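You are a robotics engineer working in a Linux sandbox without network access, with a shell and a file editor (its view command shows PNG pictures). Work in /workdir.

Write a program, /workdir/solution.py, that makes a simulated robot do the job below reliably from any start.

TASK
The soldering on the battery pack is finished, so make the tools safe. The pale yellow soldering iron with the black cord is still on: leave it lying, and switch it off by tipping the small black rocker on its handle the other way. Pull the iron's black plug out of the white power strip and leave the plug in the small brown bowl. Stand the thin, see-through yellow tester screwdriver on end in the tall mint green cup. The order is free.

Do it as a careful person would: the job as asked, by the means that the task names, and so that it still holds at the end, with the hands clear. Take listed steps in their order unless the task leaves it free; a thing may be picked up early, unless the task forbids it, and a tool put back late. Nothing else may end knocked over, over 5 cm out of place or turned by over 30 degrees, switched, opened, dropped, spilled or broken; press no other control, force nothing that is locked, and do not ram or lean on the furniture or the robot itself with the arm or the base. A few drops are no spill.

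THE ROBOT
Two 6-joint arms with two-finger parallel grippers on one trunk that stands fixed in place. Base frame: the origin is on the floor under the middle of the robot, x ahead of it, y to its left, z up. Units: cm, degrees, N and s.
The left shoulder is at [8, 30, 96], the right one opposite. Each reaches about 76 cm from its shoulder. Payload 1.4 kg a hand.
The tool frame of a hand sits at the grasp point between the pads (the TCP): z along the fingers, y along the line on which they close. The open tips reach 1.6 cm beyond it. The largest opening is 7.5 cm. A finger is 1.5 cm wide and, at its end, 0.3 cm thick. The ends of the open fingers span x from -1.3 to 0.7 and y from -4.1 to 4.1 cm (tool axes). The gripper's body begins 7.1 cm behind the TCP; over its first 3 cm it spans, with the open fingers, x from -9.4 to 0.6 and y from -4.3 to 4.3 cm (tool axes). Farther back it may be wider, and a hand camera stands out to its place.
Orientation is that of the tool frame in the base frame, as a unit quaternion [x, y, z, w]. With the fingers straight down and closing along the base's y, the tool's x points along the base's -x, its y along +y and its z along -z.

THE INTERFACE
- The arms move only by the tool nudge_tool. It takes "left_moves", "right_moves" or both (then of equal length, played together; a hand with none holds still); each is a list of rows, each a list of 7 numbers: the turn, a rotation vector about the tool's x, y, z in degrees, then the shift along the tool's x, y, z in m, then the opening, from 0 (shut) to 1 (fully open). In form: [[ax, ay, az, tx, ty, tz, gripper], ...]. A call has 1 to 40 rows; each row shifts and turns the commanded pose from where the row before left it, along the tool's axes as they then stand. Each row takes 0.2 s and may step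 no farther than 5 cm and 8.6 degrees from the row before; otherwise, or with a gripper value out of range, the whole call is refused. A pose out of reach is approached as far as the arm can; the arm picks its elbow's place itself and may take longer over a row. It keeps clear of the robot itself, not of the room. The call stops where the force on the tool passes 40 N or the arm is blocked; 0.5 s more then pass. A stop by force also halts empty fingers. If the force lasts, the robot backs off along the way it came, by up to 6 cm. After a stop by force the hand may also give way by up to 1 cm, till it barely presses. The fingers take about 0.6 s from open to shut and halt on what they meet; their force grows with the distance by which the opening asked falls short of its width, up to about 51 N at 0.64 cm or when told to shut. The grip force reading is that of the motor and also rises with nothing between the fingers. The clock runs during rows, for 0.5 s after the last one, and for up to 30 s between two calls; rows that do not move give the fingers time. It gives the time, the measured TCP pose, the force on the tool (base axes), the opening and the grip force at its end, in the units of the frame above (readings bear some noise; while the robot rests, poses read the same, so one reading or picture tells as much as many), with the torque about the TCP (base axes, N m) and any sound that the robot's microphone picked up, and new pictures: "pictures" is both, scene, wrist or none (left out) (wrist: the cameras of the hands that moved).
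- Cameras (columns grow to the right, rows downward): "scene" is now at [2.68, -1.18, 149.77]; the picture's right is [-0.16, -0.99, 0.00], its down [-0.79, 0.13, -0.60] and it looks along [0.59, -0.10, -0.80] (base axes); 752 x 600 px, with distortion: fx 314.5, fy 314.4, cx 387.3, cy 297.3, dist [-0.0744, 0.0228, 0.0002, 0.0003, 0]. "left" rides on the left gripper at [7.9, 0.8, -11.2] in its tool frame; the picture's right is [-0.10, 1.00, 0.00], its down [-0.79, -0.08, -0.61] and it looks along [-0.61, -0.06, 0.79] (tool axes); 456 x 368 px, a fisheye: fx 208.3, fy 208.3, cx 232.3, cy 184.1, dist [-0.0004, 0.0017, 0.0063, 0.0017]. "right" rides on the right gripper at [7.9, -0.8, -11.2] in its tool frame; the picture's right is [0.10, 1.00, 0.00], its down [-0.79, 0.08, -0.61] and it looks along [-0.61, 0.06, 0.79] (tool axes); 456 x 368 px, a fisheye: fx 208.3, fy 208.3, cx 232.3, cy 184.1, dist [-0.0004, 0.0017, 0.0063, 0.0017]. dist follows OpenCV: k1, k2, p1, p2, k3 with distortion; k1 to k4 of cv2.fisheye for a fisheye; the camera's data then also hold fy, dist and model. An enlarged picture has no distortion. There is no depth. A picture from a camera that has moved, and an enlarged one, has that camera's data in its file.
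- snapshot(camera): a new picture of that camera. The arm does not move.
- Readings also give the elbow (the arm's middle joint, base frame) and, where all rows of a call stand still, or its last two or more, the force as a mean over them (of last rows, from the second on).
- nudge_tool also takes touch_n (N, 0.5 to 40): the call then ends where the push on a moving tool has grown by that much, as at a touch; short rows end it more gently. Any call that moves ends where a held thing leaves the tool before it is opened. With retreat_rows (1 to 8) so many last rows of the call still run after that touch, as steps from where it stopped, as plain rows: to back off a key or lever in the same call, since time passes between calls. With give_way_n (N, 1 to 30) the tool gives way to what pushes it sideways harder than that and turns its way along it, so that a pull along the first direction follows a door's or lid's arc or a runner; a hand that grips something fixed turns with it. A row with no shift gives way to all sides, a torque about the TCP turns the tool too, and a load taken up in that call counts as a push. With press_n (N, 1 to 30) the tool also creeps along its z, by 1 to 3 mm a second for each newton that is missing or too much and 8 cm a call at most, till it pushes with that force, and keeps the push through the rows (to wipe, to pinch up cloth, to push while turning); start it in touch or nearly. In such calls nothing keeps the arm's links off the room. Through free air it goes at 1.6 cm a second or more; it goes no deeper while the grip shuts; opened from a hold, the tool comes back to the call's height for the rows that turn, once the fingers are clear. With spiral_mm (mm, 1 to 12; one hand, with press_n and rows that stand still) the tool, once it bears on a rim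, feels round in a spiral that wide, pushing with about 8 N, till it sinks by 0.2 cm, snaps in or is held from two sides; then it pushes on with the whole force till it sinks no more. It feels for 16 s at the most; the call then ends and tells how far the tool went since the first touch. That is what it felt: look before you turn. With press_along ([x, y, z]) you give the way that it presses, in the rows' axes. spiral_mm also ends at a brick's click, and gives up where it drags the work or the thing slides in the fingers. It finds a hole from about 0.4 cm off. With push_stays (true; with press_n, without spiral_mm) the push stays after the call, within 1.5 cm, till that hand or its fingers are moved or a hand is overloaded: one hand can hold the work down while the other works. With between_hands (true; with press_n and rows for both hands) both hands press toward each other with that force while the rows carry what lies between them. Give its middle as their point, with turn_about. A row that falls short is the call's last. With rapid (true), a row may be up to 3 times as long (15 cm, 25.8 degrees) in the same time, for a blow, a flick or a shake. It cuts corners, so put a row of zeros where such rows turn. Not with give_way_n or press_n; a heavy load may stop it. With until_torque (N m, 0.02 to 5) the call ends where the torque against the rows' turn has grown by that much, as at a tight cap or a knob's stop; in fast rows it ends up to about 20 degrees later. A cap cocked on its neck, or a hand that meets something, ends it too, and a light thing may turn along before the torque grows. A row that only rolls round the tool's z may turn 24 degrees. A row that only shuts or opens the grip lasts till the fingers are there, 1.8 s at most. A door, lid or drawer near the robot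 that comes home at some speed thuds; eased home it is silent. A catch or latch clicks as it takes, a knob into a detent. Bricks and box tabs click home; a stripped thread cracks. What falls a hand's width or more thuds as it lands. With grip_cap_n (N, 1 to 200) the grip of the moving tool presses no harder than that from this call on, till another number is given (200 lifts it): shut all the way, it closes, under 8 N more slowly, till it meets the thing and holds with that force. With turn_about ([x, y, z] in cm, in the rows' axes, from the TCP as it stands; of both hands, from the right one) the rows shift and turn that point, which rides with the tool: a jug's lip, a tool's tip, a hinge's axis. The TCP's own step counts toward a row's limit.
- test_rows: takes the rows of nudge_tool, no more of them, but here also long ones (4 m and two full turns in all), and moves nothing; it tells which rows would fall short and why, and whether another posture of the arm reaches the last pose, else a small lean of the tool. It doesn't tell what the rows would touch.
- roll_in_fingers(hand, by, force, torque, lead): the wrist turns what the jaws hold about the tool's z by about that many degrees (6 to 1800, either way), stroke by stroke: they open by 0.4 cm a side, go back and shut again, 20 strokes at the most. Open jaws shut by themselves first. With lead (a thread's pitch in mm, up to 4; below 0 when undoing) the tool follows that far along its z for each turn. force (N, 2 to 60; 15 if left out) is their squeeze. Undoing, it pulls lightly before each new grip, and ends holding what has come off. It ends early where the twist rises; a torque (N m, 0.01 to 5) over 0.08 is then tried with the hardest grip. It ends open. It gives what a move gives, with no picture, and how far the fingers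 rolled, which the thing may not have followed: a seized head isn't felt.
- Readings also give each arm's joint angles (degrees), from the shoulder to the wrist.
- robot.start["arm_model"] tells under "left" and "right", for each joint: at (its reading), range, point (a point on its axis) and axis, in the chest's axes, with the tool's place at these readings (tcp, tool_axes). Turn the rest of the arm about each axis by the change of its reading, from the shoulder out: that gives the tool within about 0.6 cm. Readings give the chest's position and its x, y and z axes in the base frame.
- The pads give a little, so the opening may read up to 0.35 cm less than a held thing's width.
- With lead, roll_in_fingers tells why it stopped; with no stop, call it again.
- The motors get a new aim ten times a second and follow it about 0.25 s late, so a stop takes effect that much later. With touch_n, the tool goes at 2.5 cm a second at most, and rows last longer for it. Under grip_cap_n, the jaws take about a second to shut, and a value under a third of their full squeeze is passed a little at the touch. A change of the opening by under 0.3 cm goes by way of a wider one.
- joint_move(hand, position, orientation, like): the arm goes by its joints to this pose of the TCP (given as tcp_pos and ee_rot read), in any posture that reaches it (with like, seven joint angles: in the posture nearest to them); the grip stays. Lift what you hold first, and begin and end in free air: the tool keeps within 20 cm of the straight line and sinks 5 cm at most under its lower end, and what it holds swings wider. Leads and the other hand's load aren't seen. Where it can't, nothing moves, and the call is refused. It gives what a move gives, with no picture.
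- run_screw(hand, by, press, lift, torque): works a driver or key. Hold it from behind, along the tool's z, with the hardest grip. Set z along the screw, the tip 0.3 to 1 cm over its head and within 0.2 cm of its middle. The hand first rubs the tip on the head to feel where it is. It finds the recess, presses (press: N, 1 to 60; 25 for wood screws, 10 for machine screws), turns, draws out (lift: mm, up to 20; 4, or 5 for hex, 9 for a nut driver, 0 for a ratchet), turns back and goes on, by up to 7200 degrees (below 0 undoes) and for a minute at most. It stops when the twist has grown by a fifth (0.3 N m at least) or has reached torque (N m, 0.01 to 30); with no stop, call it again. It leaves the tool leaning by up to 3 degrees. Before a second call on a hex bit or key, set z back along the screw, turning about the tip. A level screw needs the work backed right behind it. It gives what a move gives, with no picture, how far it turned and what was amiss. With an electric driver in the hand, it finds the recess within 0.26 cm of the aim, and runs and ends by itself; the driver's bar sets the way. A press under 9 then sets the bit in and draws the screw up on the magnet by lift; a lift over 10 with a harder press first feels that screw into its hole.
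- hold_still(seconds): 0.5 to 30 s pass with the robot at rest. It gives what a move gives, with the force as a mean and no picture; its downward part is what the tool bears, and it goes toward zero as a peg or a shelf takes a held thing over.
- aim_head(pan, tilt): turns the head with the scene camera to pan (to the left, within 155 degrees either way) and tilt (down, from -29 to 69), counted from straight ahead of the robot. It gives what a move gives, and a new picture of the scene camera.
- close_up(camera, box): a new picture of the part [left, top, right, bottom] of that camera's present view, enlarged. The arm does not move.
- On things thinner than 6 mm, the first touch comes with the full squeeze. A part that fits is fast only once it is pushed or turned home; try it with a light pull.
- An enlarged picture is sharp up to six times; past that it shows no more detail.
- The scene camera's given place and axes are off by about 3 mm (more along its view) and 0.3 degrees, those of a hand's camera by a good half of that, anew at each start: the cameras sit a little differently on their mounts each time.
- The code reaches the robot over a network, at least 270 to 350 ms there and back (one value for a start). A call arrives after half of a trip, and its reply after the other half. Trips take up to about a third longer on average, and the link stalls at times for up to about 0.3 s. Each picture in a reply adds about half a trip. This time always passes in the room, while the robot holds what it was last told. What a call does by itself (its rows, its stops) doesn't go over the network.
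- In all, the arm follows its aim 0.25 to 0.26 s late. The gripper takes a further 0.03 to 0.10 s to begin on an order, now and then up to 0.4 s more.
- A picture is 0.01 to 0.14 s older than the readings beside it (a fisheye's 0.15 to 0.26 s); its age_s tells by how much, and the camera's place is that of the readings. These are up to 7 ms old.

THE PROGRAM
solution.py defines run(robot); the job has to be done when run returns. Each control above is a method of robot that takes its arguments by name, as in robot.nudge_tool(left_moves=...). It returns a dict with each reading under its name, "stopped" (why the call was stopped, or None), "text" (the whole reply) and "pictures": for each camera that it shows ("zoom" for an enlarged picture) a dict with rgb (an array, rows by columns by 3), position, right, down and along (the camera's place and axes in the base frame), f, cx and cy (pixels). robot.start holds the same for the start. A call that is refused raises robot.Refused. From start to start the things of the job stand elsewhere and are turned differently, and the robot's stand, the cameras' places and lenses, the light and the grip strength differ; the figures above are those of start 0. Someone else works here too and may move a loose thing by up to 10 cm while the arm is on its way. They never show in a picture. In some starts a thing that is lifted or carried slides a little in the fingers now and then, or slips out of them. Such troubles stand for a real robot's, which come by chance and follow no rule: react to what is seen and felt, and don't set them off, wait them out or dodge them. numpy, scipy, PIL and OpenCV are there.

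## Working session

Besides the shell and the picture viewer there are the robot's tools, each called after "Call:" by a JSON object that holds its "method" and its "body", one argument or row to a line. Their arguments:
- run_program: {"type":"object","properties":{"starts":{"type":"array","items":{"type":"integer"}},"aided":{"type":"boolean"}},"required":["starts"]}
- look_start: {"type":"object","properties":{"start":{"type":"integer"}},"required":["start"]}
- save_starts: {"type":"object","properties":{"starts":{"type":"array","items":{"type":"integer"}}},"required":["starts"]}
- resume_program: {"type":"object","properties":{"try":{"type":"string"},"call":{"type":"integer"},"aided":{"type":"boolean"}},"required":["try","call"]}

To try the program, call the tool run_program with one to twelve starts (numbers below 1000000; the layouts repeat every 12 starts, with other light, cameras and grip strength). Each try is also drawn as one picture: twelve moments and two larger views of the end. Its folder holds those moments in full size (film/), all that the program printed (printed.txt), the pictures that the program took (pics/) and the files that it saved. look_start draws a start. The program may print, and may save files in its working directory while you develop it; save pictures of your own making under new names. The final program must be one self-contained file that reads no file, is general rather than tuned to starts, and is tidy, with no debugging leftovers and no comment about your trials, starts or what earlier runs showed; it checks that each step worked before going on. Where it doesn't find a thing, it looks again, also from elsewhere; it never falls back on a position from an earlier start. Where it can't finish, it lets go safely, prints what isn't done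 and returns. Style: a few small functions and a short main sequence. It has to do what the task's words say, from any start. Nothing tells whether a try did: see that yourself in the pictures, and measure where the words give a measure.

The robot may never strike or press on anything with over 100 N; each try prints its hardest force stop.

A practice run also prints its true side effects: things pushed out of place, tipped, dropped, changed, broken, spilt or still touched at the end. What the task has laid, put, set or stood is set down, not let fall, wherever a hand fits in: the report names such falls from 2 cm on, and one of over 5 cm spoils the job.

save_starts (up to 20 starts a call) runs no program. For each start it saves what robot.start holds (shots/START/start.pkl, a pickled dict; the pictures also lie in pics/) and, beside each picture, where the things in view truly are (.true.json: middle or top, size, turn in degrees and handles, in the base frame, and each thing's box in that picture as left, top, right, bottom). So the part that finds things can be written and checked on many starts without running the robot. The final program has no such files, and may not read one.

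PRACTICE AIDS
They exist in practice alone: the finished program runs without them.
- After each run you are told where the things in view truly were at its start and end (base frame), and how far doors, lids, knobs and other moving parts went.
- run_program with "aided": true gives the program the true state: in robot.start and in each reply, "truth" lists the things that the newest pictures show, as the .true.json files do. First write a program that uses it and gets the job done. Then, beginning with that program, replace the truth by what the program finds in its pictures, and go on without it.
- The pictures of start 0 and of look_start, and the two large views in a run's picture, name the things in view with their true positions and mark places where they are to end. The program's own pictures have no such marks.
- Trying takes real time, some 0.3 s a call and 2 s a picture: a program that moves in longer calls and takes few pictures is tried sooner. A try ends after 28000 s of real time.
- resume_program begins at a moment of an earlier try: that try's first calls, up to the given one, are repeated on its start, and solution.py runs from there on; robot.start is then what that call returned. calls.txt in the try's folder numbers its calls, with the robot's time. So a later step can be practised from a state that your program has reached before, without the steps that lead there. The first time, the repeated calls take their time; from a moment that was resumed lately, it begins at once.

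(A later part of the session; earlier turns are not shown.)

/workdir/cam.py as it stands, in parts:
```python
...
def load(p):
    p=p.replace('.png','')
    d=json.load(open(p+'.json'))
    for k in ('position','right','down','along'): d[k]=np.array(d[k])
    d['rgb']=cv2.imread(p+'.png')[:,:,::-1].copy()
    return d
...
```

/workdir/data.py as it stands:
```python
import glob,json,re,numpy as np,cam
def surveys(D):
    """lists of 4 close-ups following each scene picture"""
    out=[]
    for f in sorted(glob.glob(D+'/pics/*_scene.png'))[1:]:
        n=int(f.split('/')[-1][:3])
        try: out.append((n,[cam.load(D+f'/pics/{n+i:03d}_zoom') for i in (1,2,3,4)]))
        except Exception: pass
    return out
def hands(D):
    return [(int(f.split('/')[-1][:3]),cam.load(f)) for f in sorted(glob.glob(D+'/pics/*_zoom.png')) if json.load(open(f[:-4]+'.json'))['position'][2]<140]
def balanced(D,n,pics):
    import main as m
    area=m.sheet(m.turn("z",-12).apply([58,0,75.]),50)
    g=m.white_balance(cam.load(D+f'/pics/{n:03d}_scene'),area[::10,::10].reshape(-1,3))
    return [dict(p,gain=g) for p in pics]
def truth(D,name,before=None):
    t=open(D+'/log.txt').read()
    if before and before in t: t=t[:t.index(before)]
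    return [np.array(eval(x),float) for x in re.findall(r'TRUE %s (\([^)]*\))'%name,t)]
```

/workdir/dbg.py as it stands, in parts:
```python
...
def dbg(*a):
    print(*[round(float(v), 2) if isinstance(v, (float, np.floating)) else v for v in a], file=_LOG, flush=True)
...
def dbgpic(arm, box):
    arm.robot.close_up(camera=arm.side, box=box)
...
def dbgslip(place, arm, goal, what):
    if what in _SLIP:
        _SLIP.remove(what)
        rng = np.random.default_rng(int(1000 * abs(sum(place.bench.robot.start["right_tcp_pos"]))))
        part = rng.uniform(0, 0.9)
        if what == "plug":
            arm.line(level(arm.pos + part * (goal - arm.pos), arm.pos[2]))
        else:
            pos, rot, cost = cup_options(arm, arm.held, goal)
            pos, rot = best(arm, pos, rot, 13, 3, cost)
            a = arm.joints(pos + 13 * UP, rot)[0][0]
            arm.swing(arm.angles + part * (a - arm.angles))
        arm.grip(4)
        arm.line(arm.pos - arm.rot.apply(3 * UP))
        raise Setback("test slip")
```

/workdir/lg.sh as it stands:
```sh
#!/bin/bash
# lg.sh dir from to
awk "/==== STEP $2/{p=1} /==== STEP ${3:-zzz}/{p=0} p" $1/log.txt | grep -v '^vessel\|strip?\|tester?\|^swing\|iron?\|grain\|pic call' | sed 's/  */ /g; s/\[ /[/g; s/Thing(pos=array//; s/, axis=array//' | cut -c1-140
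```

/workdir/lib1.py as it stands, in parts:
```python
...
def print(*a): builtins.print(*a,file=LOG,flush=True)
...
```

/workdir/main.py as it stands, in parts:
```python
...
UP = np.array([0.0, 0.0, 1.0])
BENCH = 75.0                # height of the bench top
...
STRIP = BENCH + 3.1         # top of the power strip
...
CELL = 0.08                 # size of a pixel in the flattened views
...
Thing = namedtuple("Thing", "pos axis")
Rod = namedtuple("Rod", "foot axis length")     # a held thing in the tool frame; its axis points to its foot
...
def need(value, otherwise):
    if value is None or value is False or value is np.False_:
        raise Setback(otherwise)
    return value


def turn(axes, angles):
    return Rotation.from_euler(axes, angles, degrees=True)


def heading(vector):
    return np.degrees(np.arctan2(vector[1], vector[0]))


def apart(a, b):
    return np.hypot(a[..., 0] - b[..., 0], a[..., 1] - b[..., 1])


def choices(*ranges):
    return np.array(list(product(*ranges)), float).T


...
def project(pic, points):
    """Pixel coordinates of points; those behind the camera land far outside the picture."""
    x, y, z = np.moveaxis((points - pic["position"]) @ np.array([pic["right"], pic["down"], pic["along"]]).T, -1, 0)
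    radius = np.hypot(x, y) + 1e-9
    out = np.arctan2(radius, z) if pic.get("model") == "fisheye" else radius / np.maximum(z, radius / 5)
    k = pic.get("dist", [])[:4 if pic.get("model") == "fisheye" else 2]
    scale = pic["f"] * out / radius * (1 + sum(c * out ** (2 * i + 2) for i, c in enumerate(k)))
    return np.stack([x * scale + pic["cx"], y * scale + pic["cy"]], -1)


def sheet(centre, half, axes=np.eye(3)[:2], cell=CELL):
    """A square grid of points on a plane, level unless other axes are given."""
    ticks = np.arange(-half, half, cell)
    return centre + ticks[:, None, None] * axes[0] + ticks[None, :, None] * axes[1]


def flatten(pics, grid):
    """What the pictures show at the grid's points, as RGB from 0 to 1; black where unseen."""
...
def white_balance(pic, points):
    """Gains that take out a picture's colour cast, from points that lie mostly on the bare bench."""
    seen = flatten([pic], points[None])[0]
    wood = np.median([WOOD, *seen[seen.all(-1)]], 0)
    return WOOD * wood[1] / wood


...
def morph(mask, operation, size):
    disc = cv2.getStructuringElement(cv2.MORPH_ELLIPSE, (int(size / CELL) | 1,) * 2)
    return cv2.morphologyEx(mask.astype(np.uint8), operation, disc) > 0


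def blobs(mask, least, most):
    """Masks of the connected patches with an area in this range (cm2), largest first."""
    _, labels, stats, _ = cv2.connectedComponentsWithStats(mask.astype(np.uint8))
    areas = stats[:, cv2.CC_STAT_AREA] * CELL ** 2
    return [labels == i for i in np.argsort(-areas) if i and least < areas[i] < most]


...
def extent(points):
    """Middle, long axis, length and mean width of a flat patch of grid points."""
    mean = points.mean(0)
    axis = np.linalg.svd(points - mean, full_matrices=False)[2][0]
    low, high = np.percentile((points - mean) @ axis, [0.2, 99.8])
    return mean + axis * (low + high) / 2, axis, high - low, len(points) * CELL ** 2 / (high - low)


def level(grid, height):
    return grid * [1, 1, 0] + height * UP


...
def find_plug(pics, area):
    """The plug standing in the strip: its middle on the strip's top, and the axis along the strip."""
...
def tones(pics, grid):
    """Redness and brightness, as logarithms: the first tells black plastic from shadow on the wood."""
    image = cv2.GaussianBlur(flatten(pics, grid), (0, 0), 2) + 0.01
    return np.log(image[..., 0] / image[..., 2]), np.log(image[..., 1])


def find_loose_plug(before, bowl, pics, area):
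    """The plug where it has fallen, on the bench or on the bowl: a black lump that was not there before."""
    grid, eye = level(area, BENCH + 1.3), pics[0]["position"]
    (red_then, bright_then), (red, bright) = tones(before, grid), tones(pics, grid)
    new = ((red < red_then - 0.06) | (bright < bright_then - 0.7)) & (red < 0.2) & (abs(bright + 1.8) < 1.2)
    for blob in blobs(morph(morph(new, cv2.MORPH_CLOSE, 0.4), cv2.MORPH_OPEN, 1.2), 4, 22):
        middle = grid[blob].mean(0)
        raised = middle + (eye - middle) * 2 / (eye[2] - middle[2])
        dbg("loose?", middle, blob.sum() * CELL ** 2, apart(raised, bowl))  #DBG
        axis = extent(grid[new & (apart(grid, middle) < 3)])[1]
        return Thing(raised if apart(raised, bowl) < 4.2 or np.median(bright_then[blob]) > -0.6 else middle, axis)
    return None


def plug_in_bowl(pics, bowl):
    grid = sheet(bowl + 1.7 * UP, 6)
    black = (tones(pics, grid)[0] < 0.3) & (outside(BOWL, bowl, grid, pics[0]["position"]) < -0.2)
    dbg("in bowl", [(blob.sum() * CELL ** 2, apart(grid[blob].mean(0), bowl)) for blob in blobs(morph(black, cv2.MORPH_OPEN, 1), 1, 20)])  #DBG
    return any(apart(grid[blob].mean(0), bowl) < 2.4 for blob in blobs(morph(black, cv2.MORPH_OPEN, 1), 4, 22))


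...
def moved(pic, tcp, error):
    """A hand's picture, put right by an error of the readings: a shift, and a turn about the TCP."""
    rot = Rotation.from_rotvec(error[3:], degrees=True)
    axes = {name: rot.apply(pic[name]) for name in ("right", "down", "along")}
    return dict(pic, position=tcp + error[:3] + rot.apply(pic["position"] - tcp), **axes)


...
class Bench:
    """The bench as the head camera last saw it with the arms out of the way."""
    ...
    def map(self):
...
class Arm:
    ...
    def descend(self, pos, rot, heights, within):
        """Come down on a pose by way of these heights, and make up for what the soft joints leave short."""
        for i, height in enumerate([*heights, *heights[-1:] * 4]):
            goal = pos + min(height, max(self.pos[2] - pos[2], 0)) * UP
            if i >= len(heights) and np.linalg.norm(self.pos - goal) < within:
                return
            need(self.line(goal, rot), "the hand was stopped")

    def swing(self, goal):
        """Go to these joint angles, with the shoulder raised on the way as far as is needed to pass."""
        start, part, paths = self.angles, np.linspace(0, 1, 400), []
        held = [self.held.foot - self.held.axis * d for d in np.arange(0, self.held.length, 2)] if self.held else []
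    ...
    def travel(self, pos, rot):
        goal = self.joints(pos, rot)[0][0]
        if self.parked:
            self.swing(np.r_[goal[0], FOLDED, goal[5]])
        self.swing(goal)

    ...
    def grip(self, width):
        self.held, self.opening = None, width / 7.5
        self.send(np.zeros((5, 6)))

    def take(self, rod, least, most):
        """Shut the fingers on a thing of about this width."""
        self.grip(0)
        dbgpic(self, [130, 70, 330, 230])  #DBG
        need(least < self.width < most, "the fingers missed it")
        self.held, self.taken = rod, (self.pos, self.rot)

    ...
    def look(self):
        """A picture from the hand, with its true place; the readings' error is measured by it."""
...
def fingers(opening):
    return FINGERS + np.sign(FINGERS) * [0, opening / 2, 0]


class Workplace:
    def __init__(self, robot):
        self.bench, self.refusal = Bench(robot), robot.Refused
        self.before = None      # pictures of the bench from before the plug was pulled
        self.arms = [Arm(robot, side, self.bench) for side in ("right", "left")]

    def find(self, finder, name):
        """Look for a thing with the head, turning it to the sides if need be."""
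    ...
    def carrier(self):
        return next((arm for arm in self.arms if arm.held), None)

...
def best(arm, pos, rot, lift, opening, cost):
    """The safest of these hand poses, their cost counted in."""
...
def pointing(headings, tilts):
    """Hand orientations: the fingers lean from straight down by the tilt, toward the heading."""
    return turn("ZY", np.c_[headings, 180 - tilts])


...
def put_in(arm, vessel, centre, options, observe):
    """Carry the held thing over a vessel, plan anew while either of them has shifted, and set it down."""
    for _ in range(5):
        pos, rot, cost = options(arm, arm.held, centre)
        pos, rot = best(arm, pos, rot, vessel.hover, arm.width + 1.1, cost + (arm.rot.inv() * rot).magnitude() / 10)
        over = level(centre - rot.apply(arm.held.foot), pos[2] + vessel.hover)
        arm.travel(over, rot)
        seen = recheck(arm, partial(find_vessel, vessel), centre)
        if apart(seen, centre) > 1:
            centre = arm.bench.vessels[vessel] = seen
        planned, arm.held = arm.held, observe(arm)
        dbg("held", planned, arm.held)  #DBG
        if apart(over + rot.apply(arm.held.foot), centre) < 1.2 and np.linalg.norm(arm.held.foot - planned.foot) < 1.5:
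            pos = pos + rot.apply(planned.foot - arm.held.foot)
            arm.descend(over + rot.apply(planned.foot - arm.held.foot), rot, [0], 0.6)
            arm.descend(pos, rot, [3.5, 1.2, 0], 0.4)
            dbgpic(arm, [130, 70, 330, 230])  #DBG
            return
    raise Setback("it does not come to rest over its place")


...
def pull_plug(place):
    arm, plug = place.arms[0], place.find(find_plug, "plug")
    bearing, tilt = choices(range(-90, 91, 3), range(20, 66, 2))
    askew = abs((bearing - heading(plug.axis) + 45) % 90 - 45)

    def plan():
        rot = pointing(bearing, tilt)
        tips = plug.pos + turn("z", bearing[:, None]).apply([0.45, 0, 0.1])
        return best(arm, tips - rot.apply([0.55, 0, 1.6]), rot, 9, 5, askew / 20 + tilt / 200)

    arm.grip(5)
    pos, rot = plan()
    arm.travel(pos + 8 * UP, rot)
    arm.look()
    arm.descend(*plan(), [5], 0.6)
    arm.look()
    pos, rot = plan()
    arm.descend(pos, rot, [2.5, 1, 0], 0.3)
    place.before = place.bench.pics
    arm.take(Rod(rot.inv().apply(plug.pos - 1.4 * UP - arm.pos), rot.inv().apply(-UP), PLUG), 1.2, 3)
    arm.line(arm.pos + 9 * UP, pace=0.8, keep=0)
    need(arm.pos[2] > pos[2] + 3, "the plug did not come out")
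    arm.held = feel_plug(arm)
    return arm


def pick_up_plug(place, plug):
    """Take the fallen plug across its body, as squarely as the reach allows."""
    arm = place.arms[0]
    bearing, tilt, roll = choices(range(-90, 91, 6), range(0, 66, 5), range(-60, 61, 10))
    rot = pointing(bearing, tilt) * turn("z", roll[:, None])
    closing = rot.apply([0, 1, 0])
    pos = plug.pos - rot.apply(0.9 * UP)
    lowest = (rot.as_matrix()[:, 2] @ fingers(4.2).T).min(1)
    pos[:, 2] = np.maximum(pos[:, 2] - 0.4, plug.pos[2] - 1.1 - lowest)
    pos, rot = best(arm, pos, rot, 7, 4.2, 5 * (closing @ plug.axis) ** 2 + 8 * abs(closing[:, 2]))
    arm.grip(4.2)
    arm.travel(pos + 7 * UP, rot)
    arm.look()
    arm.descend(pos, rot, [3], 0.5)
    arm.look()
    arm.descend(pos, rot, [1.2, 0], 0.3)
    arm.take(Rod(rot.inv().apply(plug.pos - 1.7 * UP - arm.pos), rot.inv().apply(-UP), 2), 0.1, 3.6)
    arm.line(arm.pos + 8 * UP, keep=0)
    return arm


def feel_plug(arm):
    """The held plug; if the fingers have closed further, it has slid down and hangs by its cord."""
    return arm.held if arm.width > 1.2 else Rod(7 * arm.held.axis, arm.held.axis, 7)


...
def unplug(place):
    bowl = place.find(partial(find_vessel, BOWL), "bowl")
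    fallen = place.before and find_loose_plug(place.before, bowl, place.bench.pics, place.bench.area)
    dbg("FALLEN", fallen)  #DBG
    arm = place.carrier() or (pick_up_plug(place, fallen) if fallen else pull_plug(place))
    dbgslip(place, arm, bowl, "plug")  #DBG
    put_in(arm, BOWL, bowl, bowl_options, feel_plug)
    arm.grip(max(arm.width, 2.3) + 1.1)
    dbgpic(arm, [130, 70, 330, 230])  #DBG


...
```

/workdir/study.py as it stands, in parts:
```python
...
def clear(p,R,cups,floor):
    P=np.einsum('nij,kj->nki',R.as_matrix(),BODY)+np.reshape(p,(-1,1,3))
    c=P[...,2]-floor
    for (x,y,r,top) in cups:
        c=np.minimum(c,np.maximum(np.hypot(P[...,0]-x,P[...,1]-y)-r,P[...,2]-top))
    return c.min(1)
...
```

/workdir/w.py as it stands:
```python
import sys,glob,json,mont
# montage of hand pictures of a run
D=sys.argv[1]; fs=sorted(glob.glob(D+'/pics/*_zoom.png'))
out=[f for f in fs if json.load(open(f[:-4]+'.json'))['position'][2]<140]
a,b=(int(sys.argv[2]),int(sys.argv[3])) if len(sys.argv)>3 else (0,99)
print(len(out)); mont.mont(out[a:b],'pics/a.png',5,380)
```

```bash
cd /workdir && ./lg.sh runs/017_start157 "unplug 0" "unplug 2" | grep -v "^best\|FOUND bowl" | sed -n 5,34p; grep -l "left the tool" runs/0*/log.txt | tr '\n' ' '; grep -h -B2 "left the tool" runs/01[0-4]*/log.txt | grep " mv" | sed 's/  */ /g' | cut -c1-110; python3 w.py runs/017_start157 0 10
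```

```text
 mv 22.0 r 17 [36.37 -37.44 102.14] F [-0.6 -0.7 -1.9] w 5.0 
 mv 25.8 r 15 [64.68 -41.72 88.49] F [-2.1 0.3 0.5] w 5.0 
look right True [-0.14 -1.08 0.03 2.96 0.24 -1.69] tcp [64.68 -41.72 88.49]
 mv 29.5 r 6 [65.07 -41.41 84.8 ] F [2.8 -1.5 0.7] w 5.0 
look right True [-0.11 -1.14 0.01 3.11 0.3 -1.64] tcp [65.21 -40.33 84.77]
 mv 32.7 r 4 [64.72 -41.32 82.42] F [-8.5 1.4 1.2] w 5.0 
 mv 34.2 r 3 [65. -41.41 80.92] F [-1.3 0.3 2.7] w 5.0 
 mv 35.6 r 3 [64.95 -41.42 80.08] F [-4.9 0.7 2.7] w 5.0 
 mv 37.7 r 5 [65.12 -41.42 80.14] F [-0.4 1. 3. ] w 2.19 
 mv 42.5 r 22 [64.75 -41.48 86.43] F [1.5 -0.3 -0.6] w 0.0 stopped in row 18 (right hand): the held thing left the tool; the commanded pose 
SETBACK unplug it slipped out of the fingers
 mv 44.6 r 5 [64.75 -41.47 86.42] F [2.1 -0.2 0.7] w 1.5 
 mv 46.0 r 3 [64.75 -41.48 87.95] F [-12.1 2.7 -2.5] w 1.5 
 mv 50.0 r 15 [36.7 -37.44 102.06] F [2.6 0.3 0.1] w 1.5 
 mv 54.5 r 18 [16.67 -60.4 102.32] F [0.6 -0.8 1.5] w 1.5 
 TRUE plug (64.5, -40.0, 81.0, -92.0, 14) [78.1, 84.0]
in bowl []
==== STEP unplug 1
FALLEN None
FOUND plug ([66.32, -41.71, 78.1 ])([0., -1., 0.]))
 mv 64.4 r 5 [16.66 -60.38 102.3 ] F [-0.2 -0.7 0.3] w 5.0 
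 mv 68.9 r 18 [36.39 -37.78 101.92] F [1.1 0.4 -1. ] w 5.0 
 mv 73.2 r 16 [66.18 -41.81 88.25] F [-14.6 1.6 -0.6] w 5.0 
look right True [-0.11 -1.15 -0.01 3.01 0.34 -1.48] tcp [66.29 -40.67 88.24]
 mv 76.5 r 5 [66.33 -41.79 85.21] F [1.7 -1. 1.4] w 5.0 
look right True [-0.09 -1.18 0.01 2.99 0.45 -1.42] tcp [66.44 -40.64 85.22]
 mv 79.8 r 5 [66.4 -41.71 82.49] F [5. -1.9 1.7] w 5.0 
 mv 81.2 r 3 [66.11 -41.7 80.58] F [-7.8 1.1 1.7] w 5.0 
 mv 82.5 r 2 [66.27 -41.73 80.11] F [-8. 0.5 1.3] w 5.0 
 mv 83.7 r 2 [66.53 -41.75 80.07] F [1.5 0.1 4.7] w 5.0 
runs/011_start123/log.txt runs/011_start125/log.txt runs/015_start153/log.txt runs/017_start157/log.txt  mv 102.0 r 20 [ 69.02 -39.18 86.13] F [-2.9 0.9 -1.4] w 0.0 heard: pop
 mv 103.0 r 2 [ 68.99 -39.09 86.04] F [-1.2 0.8 -0.3] w 0.0 stopped in row 1 (right hand): the held thing left
 mv 173.1 r 70 [48.59 2.3 88.66] F [-1.3 -1. -0.1] w 0.0 stopped in row 19 (right hand): the held thing left t
15
```

View /workdir/pics/a.png

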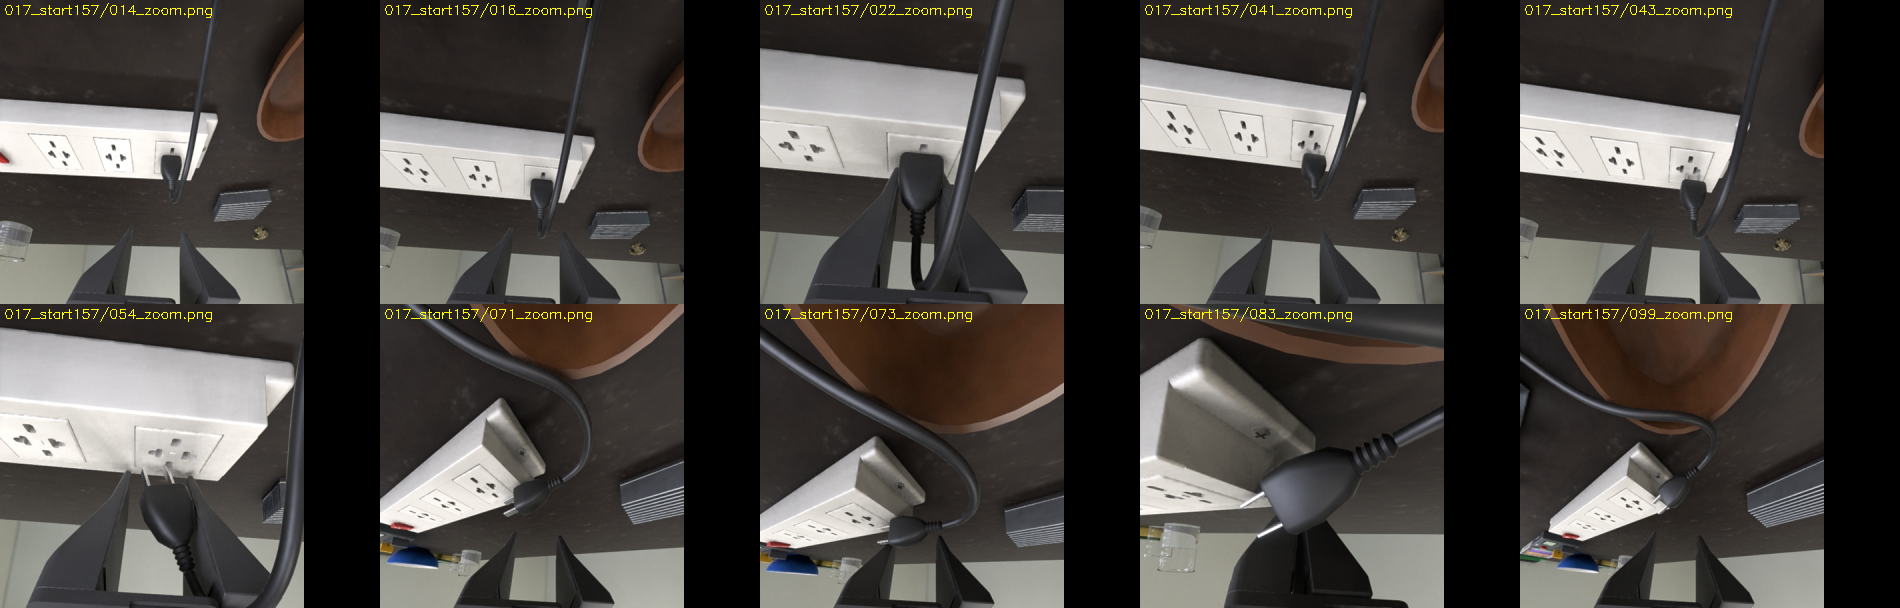

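```bash
cd /workdir && cat > t3.py <<'E'
import data, main as m, numpy as np, cv2, glob, re, json, pickle
m.dbg=lambda *a:None; m.dbgimg=lambda *a:None
def arr(s): return np.array(s.replace(',',' ').split(),float)
cases=[]
for D in sorted(glob.glob('runs/017_*')):
    H=data.hands(D); f0=H[0][1]['f']; H=[h for h in H if abs(h[1]['f']-f0)<5]; S=data.surveys(D)
    A=data.balanced(D,*S[0]); i=0; step=0; first=False
    for l in open(D+'/log.txt'):
        if 'TRUE plug' in l: t=np.array(eval(re.search(r'\(.*?\)',l)[0]),float)
        if 'STEP' in l: step=int(l.split()[-1]); first=True; t0=t; f=None
        if l.startswith('FALLEN Thing') : f=[arr(x) for x in re.findall(r'\[(.*?)\]',l)]
        if l.startswith('FOUND plug'): f=[arr(x) for x in re.findall(r'\[(.*?)\]',l)]
        if l.startswith('look'):
            e,tcp=[arr(x) for x in re.findall(r'\[(.*?)\]',l)]
            n,pic=H[i]; i+=1
            if step and first and f is not None:
                first=False
                pic=m.moved(pic,tcp,e)
                B=data.balanced(D,*[s for s in S if s[0]<n][-1])
                b=m.Bench(None); b.pics=B; b.area=m.sheet(m.turn("z",-12).apply([58,0,75.]),50); b.map()
                pic['gain']=m.white_balance(pic,b.area[::10,::10][b.bare[::10,::10]])
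                cases.append((D,n,t0,f,pic,B[0]['position'],b.vessels[m.BOWL]))
pickle.dump(cases,open('cases.pkl','wb')); print(len(cases))
E
python3 t3.py; cat > t.py <<'E'
import main as m, numpy as np, cv2, pickle
out=[]
for D,n,t,f,pic,eye,bowl in pickle.load(open('cases.pkl','rb')):
    g=m.sheet(t[:3],4,[pic['down'],pic['right']])
    im=m.flatten([pic],g); red,br=m.tones([pic],g)
    p=np.hstack([np.clip(im*1.6,0,1)**0.8,np.dstack([(red<0.06)&(br<-0.9),(red<0.1)&(br<-0.9),(red<0.14)&(br<-0.9)])])
    p=cv2.resize((p[...,::-1]*255).astype(np.uint8),None,fx=1.5,fy=1.5)
    for h in range(76,83):
        q=f[0]+(eye-f[0])*(h-f[0][2])/(eye[2]-f[0][2]); v=q-pic['position']; c=t[:3]-pic['position']
        q=v*(c@pic['along'])/(v@pic['along'])-c
        cv2.circle(p,(int((q@pic['right']+4)/.08*1.5),int((q@pic['down']+4)/.08*1.5)),2,(0,255,0) if h!=round(t[2]) else (0,0,255),-1)
    cv2.putText(p,f'{D[-3:]} {t[2]}',(2,12),0,0.45,(0,255,255),1); out.append(p)
out+=[out[0]*0]*(-len(out)%5)
cv2.imwrite('pics/a.png',np.vstack([np.hstack(out[i:i+5]) for i in range(0,len(out),5)]))
E
python3 t.py
```

```text
24
```

View /workdir/pics/a.png

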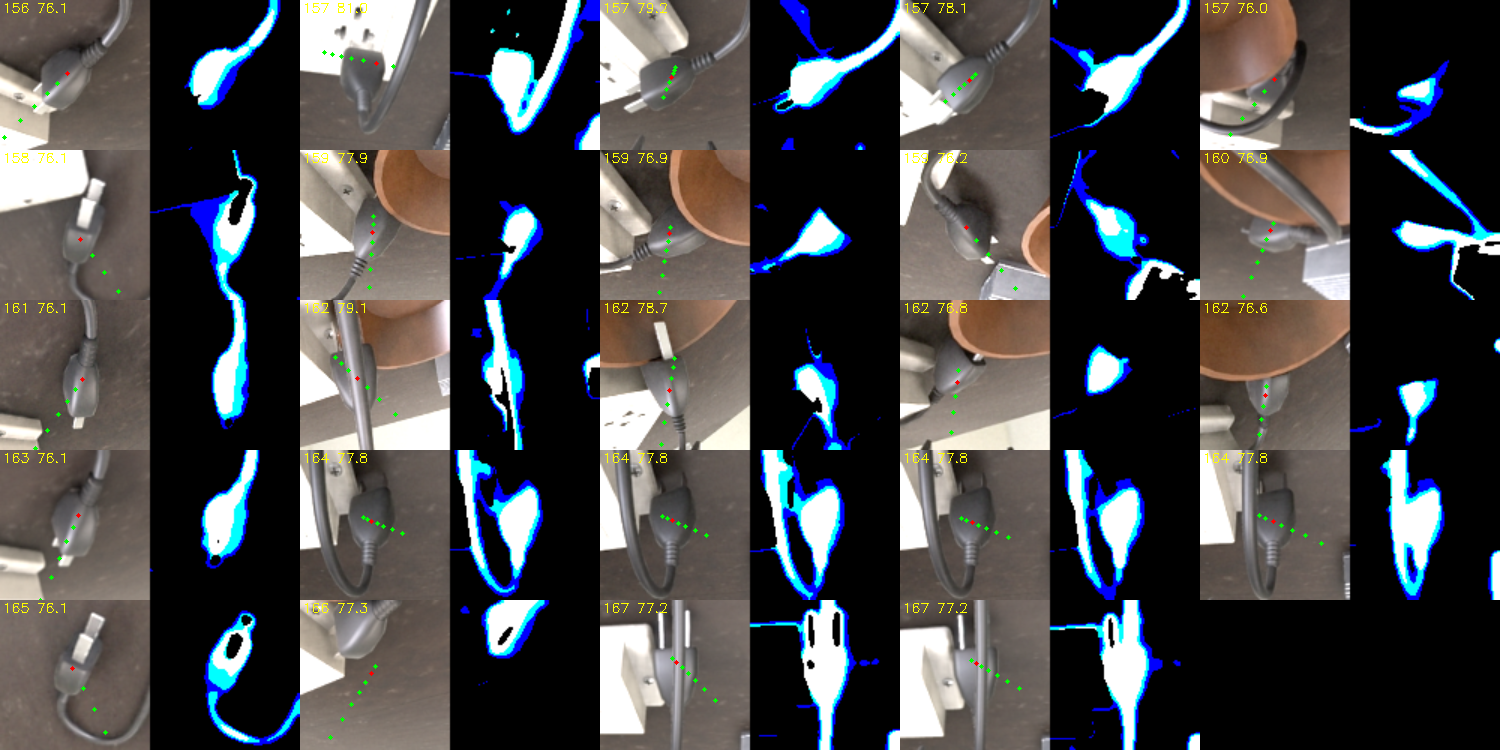

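```bash
cd /workdir && cat > t.py <<'E'
import main as m, numpy as np, cv2, pickle
np.set_printoptions(precision=1,suppress=True,linewidth=200)
E=[]
for D,n,t,f,pic,eye,bowl in pickle.load(open('cases.pkl','rb')):
    hs=np.arange(75.6,82.5,0.25)
    pts=f[0]+(eye-f[0])*((hs-f[0][2])/(eye[2]-f[0][2]))[:,None]
    r=[]
    for half in (0.7,1.0,1.3):
        bl=np.array([np.mean((a<0.11)&(b<-0.9)) for a,b in (m.tones([pic],m.sheet(p,half,[pic['down'],pic['right']])) for p in pts)])
        for pw in (4,10): r.append(np.average(hs,0,(bl/bl.max())**pw+1e-9)-t[2])
    E.append(r); print(D[-3:],t[2],np.array(r),round(bl.max(),2), round(np.degrees(np.arccos((lambda a,b:a@b/np.linalg.norm(a)/np.linalg.norm(b))(eye-t[:3],pic['position']-t[:3])))))
print(np.mean(E,0),np.round(np.std(E,0),2).tolist())
E
python3 t.py
```

```text
156 76.1 [0.6 0.6 0.4 0.3 0.3 0.1] 0.71 25
157 81.0 [-1.  -1.1 -0.7 -0.9 -0.6 -0.6] 0.64 32
157 79.2 [-0.9 -1.2 -0.8 -1.  -0.8 -1. ] 0.78 10
157 78.1 [-0.2 -0.6 -0.4 -0.9 -0.5 -1. ] 0.83 10
157 76.0 [1.5 1.1 1.5 0.9 1.8 1.2] 0.32 31
158 76.1 [-0.1 -0.2 -0.1 -0.1  0.  -0.1] 0.66 47
159 77.9 [-0.7 -0.9 -0.4 -0.6 -0.5 -0.6] 0.62 17
159 76.9 [ 0.1  0.   0.2  0.2  0.1 -0.2] 0.73 13
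159 76.2 [ 0.2 -0.   0.1 -0.2  0.3 -0.1] 0.71 35
160 76.9 [ 0.6  0.6  0.5  0.4  0.1 -0.3] 0.5 17
161 76.1 [0.4 0.3 0.4 0.2 0.5 0.2] 0.7 25
162 79.1 [-0.8 -0.7 -0.7 -0.6 -0.9 -0.8] 0.7 28
162 78.7 [ 0.1  0.   0.  -0.  -0.1 -0.1] 0.6 24
162 76.8 [-0.6 -0.8 -0.6 -0.8 -0.6 -0.8] 0.67 24
162 76.6 [0.4 0.3 0.4 0.3 0.3 0.1] 0.5 16
163 76.1 [0.7 0.6 0.5 0.4 0.5 0.2] 0.76 24
164 77.8 [-0.4 -0.7 -0.6 -0.9 -0.7 -1.2] 0.89 12
164 77.8 [-0.4 -0.5 -0.4 -0.6 -0.6 -1. ] 0.9 13
164 77.8 [-0.4 -0.6 -0.5 -0.6 -0.6 -0.9] 0.87 14
164 77.8 [-0.6 -0.7 -0.7 -0.9 -0.8 -1. ] 1.0 19
165 76.1 [-0.  -0.   0.   0.   0.1 -0. ] 0.54 55
166 77.3 [ nan  nan -1.5 -1.7 -1.2 -1.3] 0.06 19
167 77.2 [ 0.2  0.   0.  -0.2 -0.1 -0.6] 0.85 15
167 77.2 [ 0.1 -0.1 -0.1 -0.4 -0.1 -0.5] 0.88 14
[ nan  nan -0.1 -0.3 -0.2 -0.4] [nan, nan, 0.6, 0.59, 0.61, 0.57]/workdir/t.py:10: RuntimeWarning: invalid value encountered in divide
  for pw in (4,10): r.append(np.average(hs,0,(bl/bl.max())**pw+1e-9)-t[2])
```

```bash
cd /workdir && cat runs/015_*/log.txt | grep " mv " | sed 's/.*F \[//; s/\].*//' | python3 -c "
import sys,numpy as np
a=np.array([list(map(float,l.split())) for l in sys.stdin]); print(len(a),np.histogram(a[:,2],[-20,-8,-6,-4,0,3,4,5,6,7,8,10,20,50]))"
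python3 - <<'E'
s=open('main.py').read()
def rep(a,b,n=1):
    global s
    assert s.count(a)==n,(a,s.count(a))
    s=s.replace(a,b)
a=s.index("def find_loose_plug"); b=s.index("def plug_in_bowl")
s=s[:a]+'''def find_loose_plug(before, socket, pics, area):
    """The fallen plug, a black lump that was not there before; its height is yet to be measured."""
    grid = level(area, STRIP)
    (red_then, bright_then), (red, bright) = tones(before, grid), tones(pics, grid)
    new = (red < red_then - 0.06) | (bright < bright_then - 0.7) | (apart(grid, socket) < 4) & (red < 0.11) & (bright < -1.1)
    new &= (red < 0.2) & (abs(bright + 1.8) < 1.2)
    for blob in blobs(morph(morph(new, cv2.MORPH_CLOSE, 0.4), cv2.MORPH_OPEN, 1.2), 4, 22):
        middle = grid[blob].mean(0)
        dbg("loose?", middle, blob.sum() * CELL ** 2)  #DBG
        return Thing(middle, extent(grid[new & (apart(grid, middle) < 3)])[1])
    return None


def range_plug(pic, eye, point):
    """Where the hand's picture shows the plug on the head camera's line of sight to this point."""
    line = point + (eye - point) * (BENCH + np.arange(0.6, 7.5, 0.25)[:, None] - point[2]) / (eye[2] - point[2])
    patches = [tones([pic], sheet(middle, 1, [pic["down"], pic["right"]])) for middle in line]
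    black = np.array([np.mean((red < 0.11) & (abs(bright + 2.4) < 1.5)) for red, bright in patches])
    dbg("range", black.max(), np.average(line, 0, black ** 4 + 1e-9))  #DBG
    need(black.max() > 0.15, "the hand does not see the plug")
    return np.average(line, 0, black ** 4)


'''+s[b:]
a=s.index("def pick_up_plug"); b=s.index("def feel_plug")
s=s[:a]+'''def pick_up_plug(place):
    """Take the fallen plug across its body, as squarely as the reach allows."""
    arm, plug = place.arms[0], place.find(partial(find_loose_plug, *place.plugged), "fallen plug")
    bearing, tilt, roll = choices(range(-90, 91, 6), range(0, 66, 5), range(-60, 61, 10))
    rots = pointing(bearing, tilt) * turn("z", roll[:, None])
    closing, lowest = rots.apply([0, 1, 0]), (rots.as_matrix()[:, 2] @ fingers(4.2).T).min(1)

    def plan(middle):
        pos = middle - rots.apply([-0.3, 0, 0.7])
        pos[:, 2] = np.maximum(pos[:, 2] - 0.2, BENCH + 0.2 - lowest)
        return best(arm, pos, rots, 7, 4.2, 5 * (closing @ plug.axis) ** 2 + 8 * abs(closing[:, 2]))

    arm.grip(4.2)
    pos, rot = plan(plug.pos)
    arm.travel(pos + 7 * UP, rot)
    middle = range_plug(arm.look(), place.bench.view["position"], plug.pos)
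    pos, rot = plan(middle)
    arm.descend(pos, rot, [7, 4], 0.5)
    arm.look()
    arm.descend(pos, rot, [2.5, 1.2, 0], 0.3)
    arm.take(Rod(rot.inv().apply(middle - 2 * UP - arm.pos), rot.inv().apply(-UP), 4), 0.1, 3.6)
    arm.line(arm.pos + 8 * UP, keep=0)
    return arm


def take_plug(place):
    seated = place.plugged and find_plug(place.bench.pics, place.bench.area)
    in_socket = not place.plugged or seated and apart(seated.pos, place.plugged[1]) < 0.6
    return pull_plug(place) if in_socket else pick_up_plug(place)


'''+s[b:]
rep('''    fallen = place.before and find_loose_plug(place.before, bowl, place.bench.pics, place.bench.area)
    dbg("FALLEN", fallen)  #DBG
    arm = place.carrier() or (pick_up_plug(place, fallen) if fallen else pull_plug(place))
''','''    arm = place.carrier() or take_plug(place)
''')
rep("    place.before = place.bench.pics\n","")
rep('''    bearing, tilt = choices(range(-90, 91, 3), range(20, 66, 2))
''','''    place.plugged = place.bench.pics, plug.pos
    bearing, tilt = choices(range(-90, 91, 3), range(20, 66, 2))
''')
rep("        self.before = None      # pictures of the bench from before the plug was pulled","        self.plugged = None     # the pictures that last showed the plug in its socket, and its place")
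rep('''        """Come down on a pose by way of these heights, and make up for what the soft joints leave short."""
''','''        """Come down on a pose by way of these heights, making up for the soft joints, till there or borne up."""
''')
rep('''            need(self.line(goal, rot), "the hand was stopped")

    def swing''','''            need(self.line(goal, rot), "the hand was stopped")
            if self.reply[self.side + "_force"][2] > 8:
                return

    def swing''')
rep('''            dbgpic(arm, [130, 70, 330, 230])  #DBG
            return
''','''            dbgpic(arm, [130, 70, 330, 230])  #DBG
            return need(arm.pos[2] < pos[2] + 2.5, "it does not go in")
''')
open('main.py','w').write(s)
s=open('dbg.py').read()
rep('''            arm.line(level(arm.pos + part * (goal - arm.pos), arm.pos[2]))
''','''            way = (goal - arm.pos) / apart(goal, arm.pos)
            arm.line(level(arm.pos + max(0, part - 0.3) * 8 * way, arm.pos[2] - 4.5))
''')
rep("arm.line(arm.pos - arm.rot.apply(3 * UP))","arm.line(arm.pos - arm.rot.apply(1 * UP) + 3 * UP)")
open('dbg.py','w').write(s)
E
cat > t.py <<'E'
import data, main as m, numpy as np, cv2, glob, re, mont
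np.set_printoptions(precision=1,suppress=True,linewidth=200,legacy="1.25")
L=[]
m.dbg=lambda *a:L.append(a)
area=m.sheet(m.turn("z",-12).apply([58,0,75.]),50)
for D in sorted(glob.glob('runs/01[47]_*')):
    if '139' in D: continue
    S=data.surveys(D)
    A,B=(data.balanced(D,*S[i]) for i in (0,1))
    t=data.truth(D,'plug','STEP unplug 1')[-1]; sock=m.find_plug(A,area); now=m.find_plug(B,area); L.clear()
    f=m.find_loose_plug(A,sock.pos,B,area); eye=B[0]['position']
    print(D[-3:],t[2:],'err',f and (f.pos+(eye-f.pos)*(t[2]-f.pos[2])/(eye[2]-f.pos[2])-t[:3])[:2],f and round(m.heading(f.axis)%180-180),np.round(L[-1][2:],1) if L else '', now and round(m.apart(now.pos,sock.pos),1))
E
python3 t.py
```

```text
749 (array([  0,   0,   4, 240, 423,  30,  14,  10,   9,   2,   7,  10,   0]), array([-20,  -8,  -6,  -4,   0,   3,   4,   5,   6,   7,   8,  10,  20,
        50]))
132 [ 76.1 108.   99. ] err [-0.4  0.1] -61 [11.1] None
133 [76.5 18.  82. ] err [-0.5  0.2] -42 [9.6] None
134 [  75.9 -100.    83. ] err [1. 0.] -18 [12.9] None
135 [78.1 37.  99. ] err [-0.2  0.2] -70 [10.1] None
136 [ 78.2 -79.    1. ] err [1.4 0.3] -22 [7.1] None
137 [ 76.3  64.  105. ] err [0.2 0.5] -65 [11.9] None
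138 [78.2 51.  99. ] err [0.1 0.3] -60 [9.3] None
140 [ 76.6 -22.   78. ] err [ 0.7 -0.7] -75 [12.4] None
141 [  77.1 -105.    47. ] err [-0.3  0.4] -17 [14.8] 5.8
142 [ 76.5 -10.   81. ] err [ 1.5 -0.9] -79 [8.7] None
143 [ 76.1 103.   99. ] err [0.6 0.3] -65 [11.] None
156 [76.1 92.  99. ] err [-0.4 -0.3] -73 [10.9] None
157 [ 81. -92.  14.] err [ 0.1 -0.5] -45 [7.4] 1.5
158 [76.1 61.  99. ] err [-0.1  1. ] -112 [11.5] None
159 [ 77.9 -79.   23. ] err [ 0.7 -0.4] -35 [8.2] None
160 [ 76.9 -65.   63. ] err [ 0.4 -0.4] -96 [8.1] None
161 [ 76.1 111.   99. ] err [ 0.6 -0.3] -58 [10.9] None
162 [ 79.1 -94.    4. ] err [-0.2 -0.9] -16 [8.2] None
163 [ 76.1 105.   99. ] err [-0.3  0.6] -64 [12.] None
164 [ 77.8 -80.    2. ] err [-0.3 -0.2] -37 [8.3] None
165 [76.1 64.  99. ] err [ 0.1 -0.3] -105 [10.8] None
166 [77.3 -5.  84. ] err [-0.  -0.3] -67 [9.2] None
167 [ 77.2 -89.   44. ] err [-0.9  0.2] -14 [12.3] None
```

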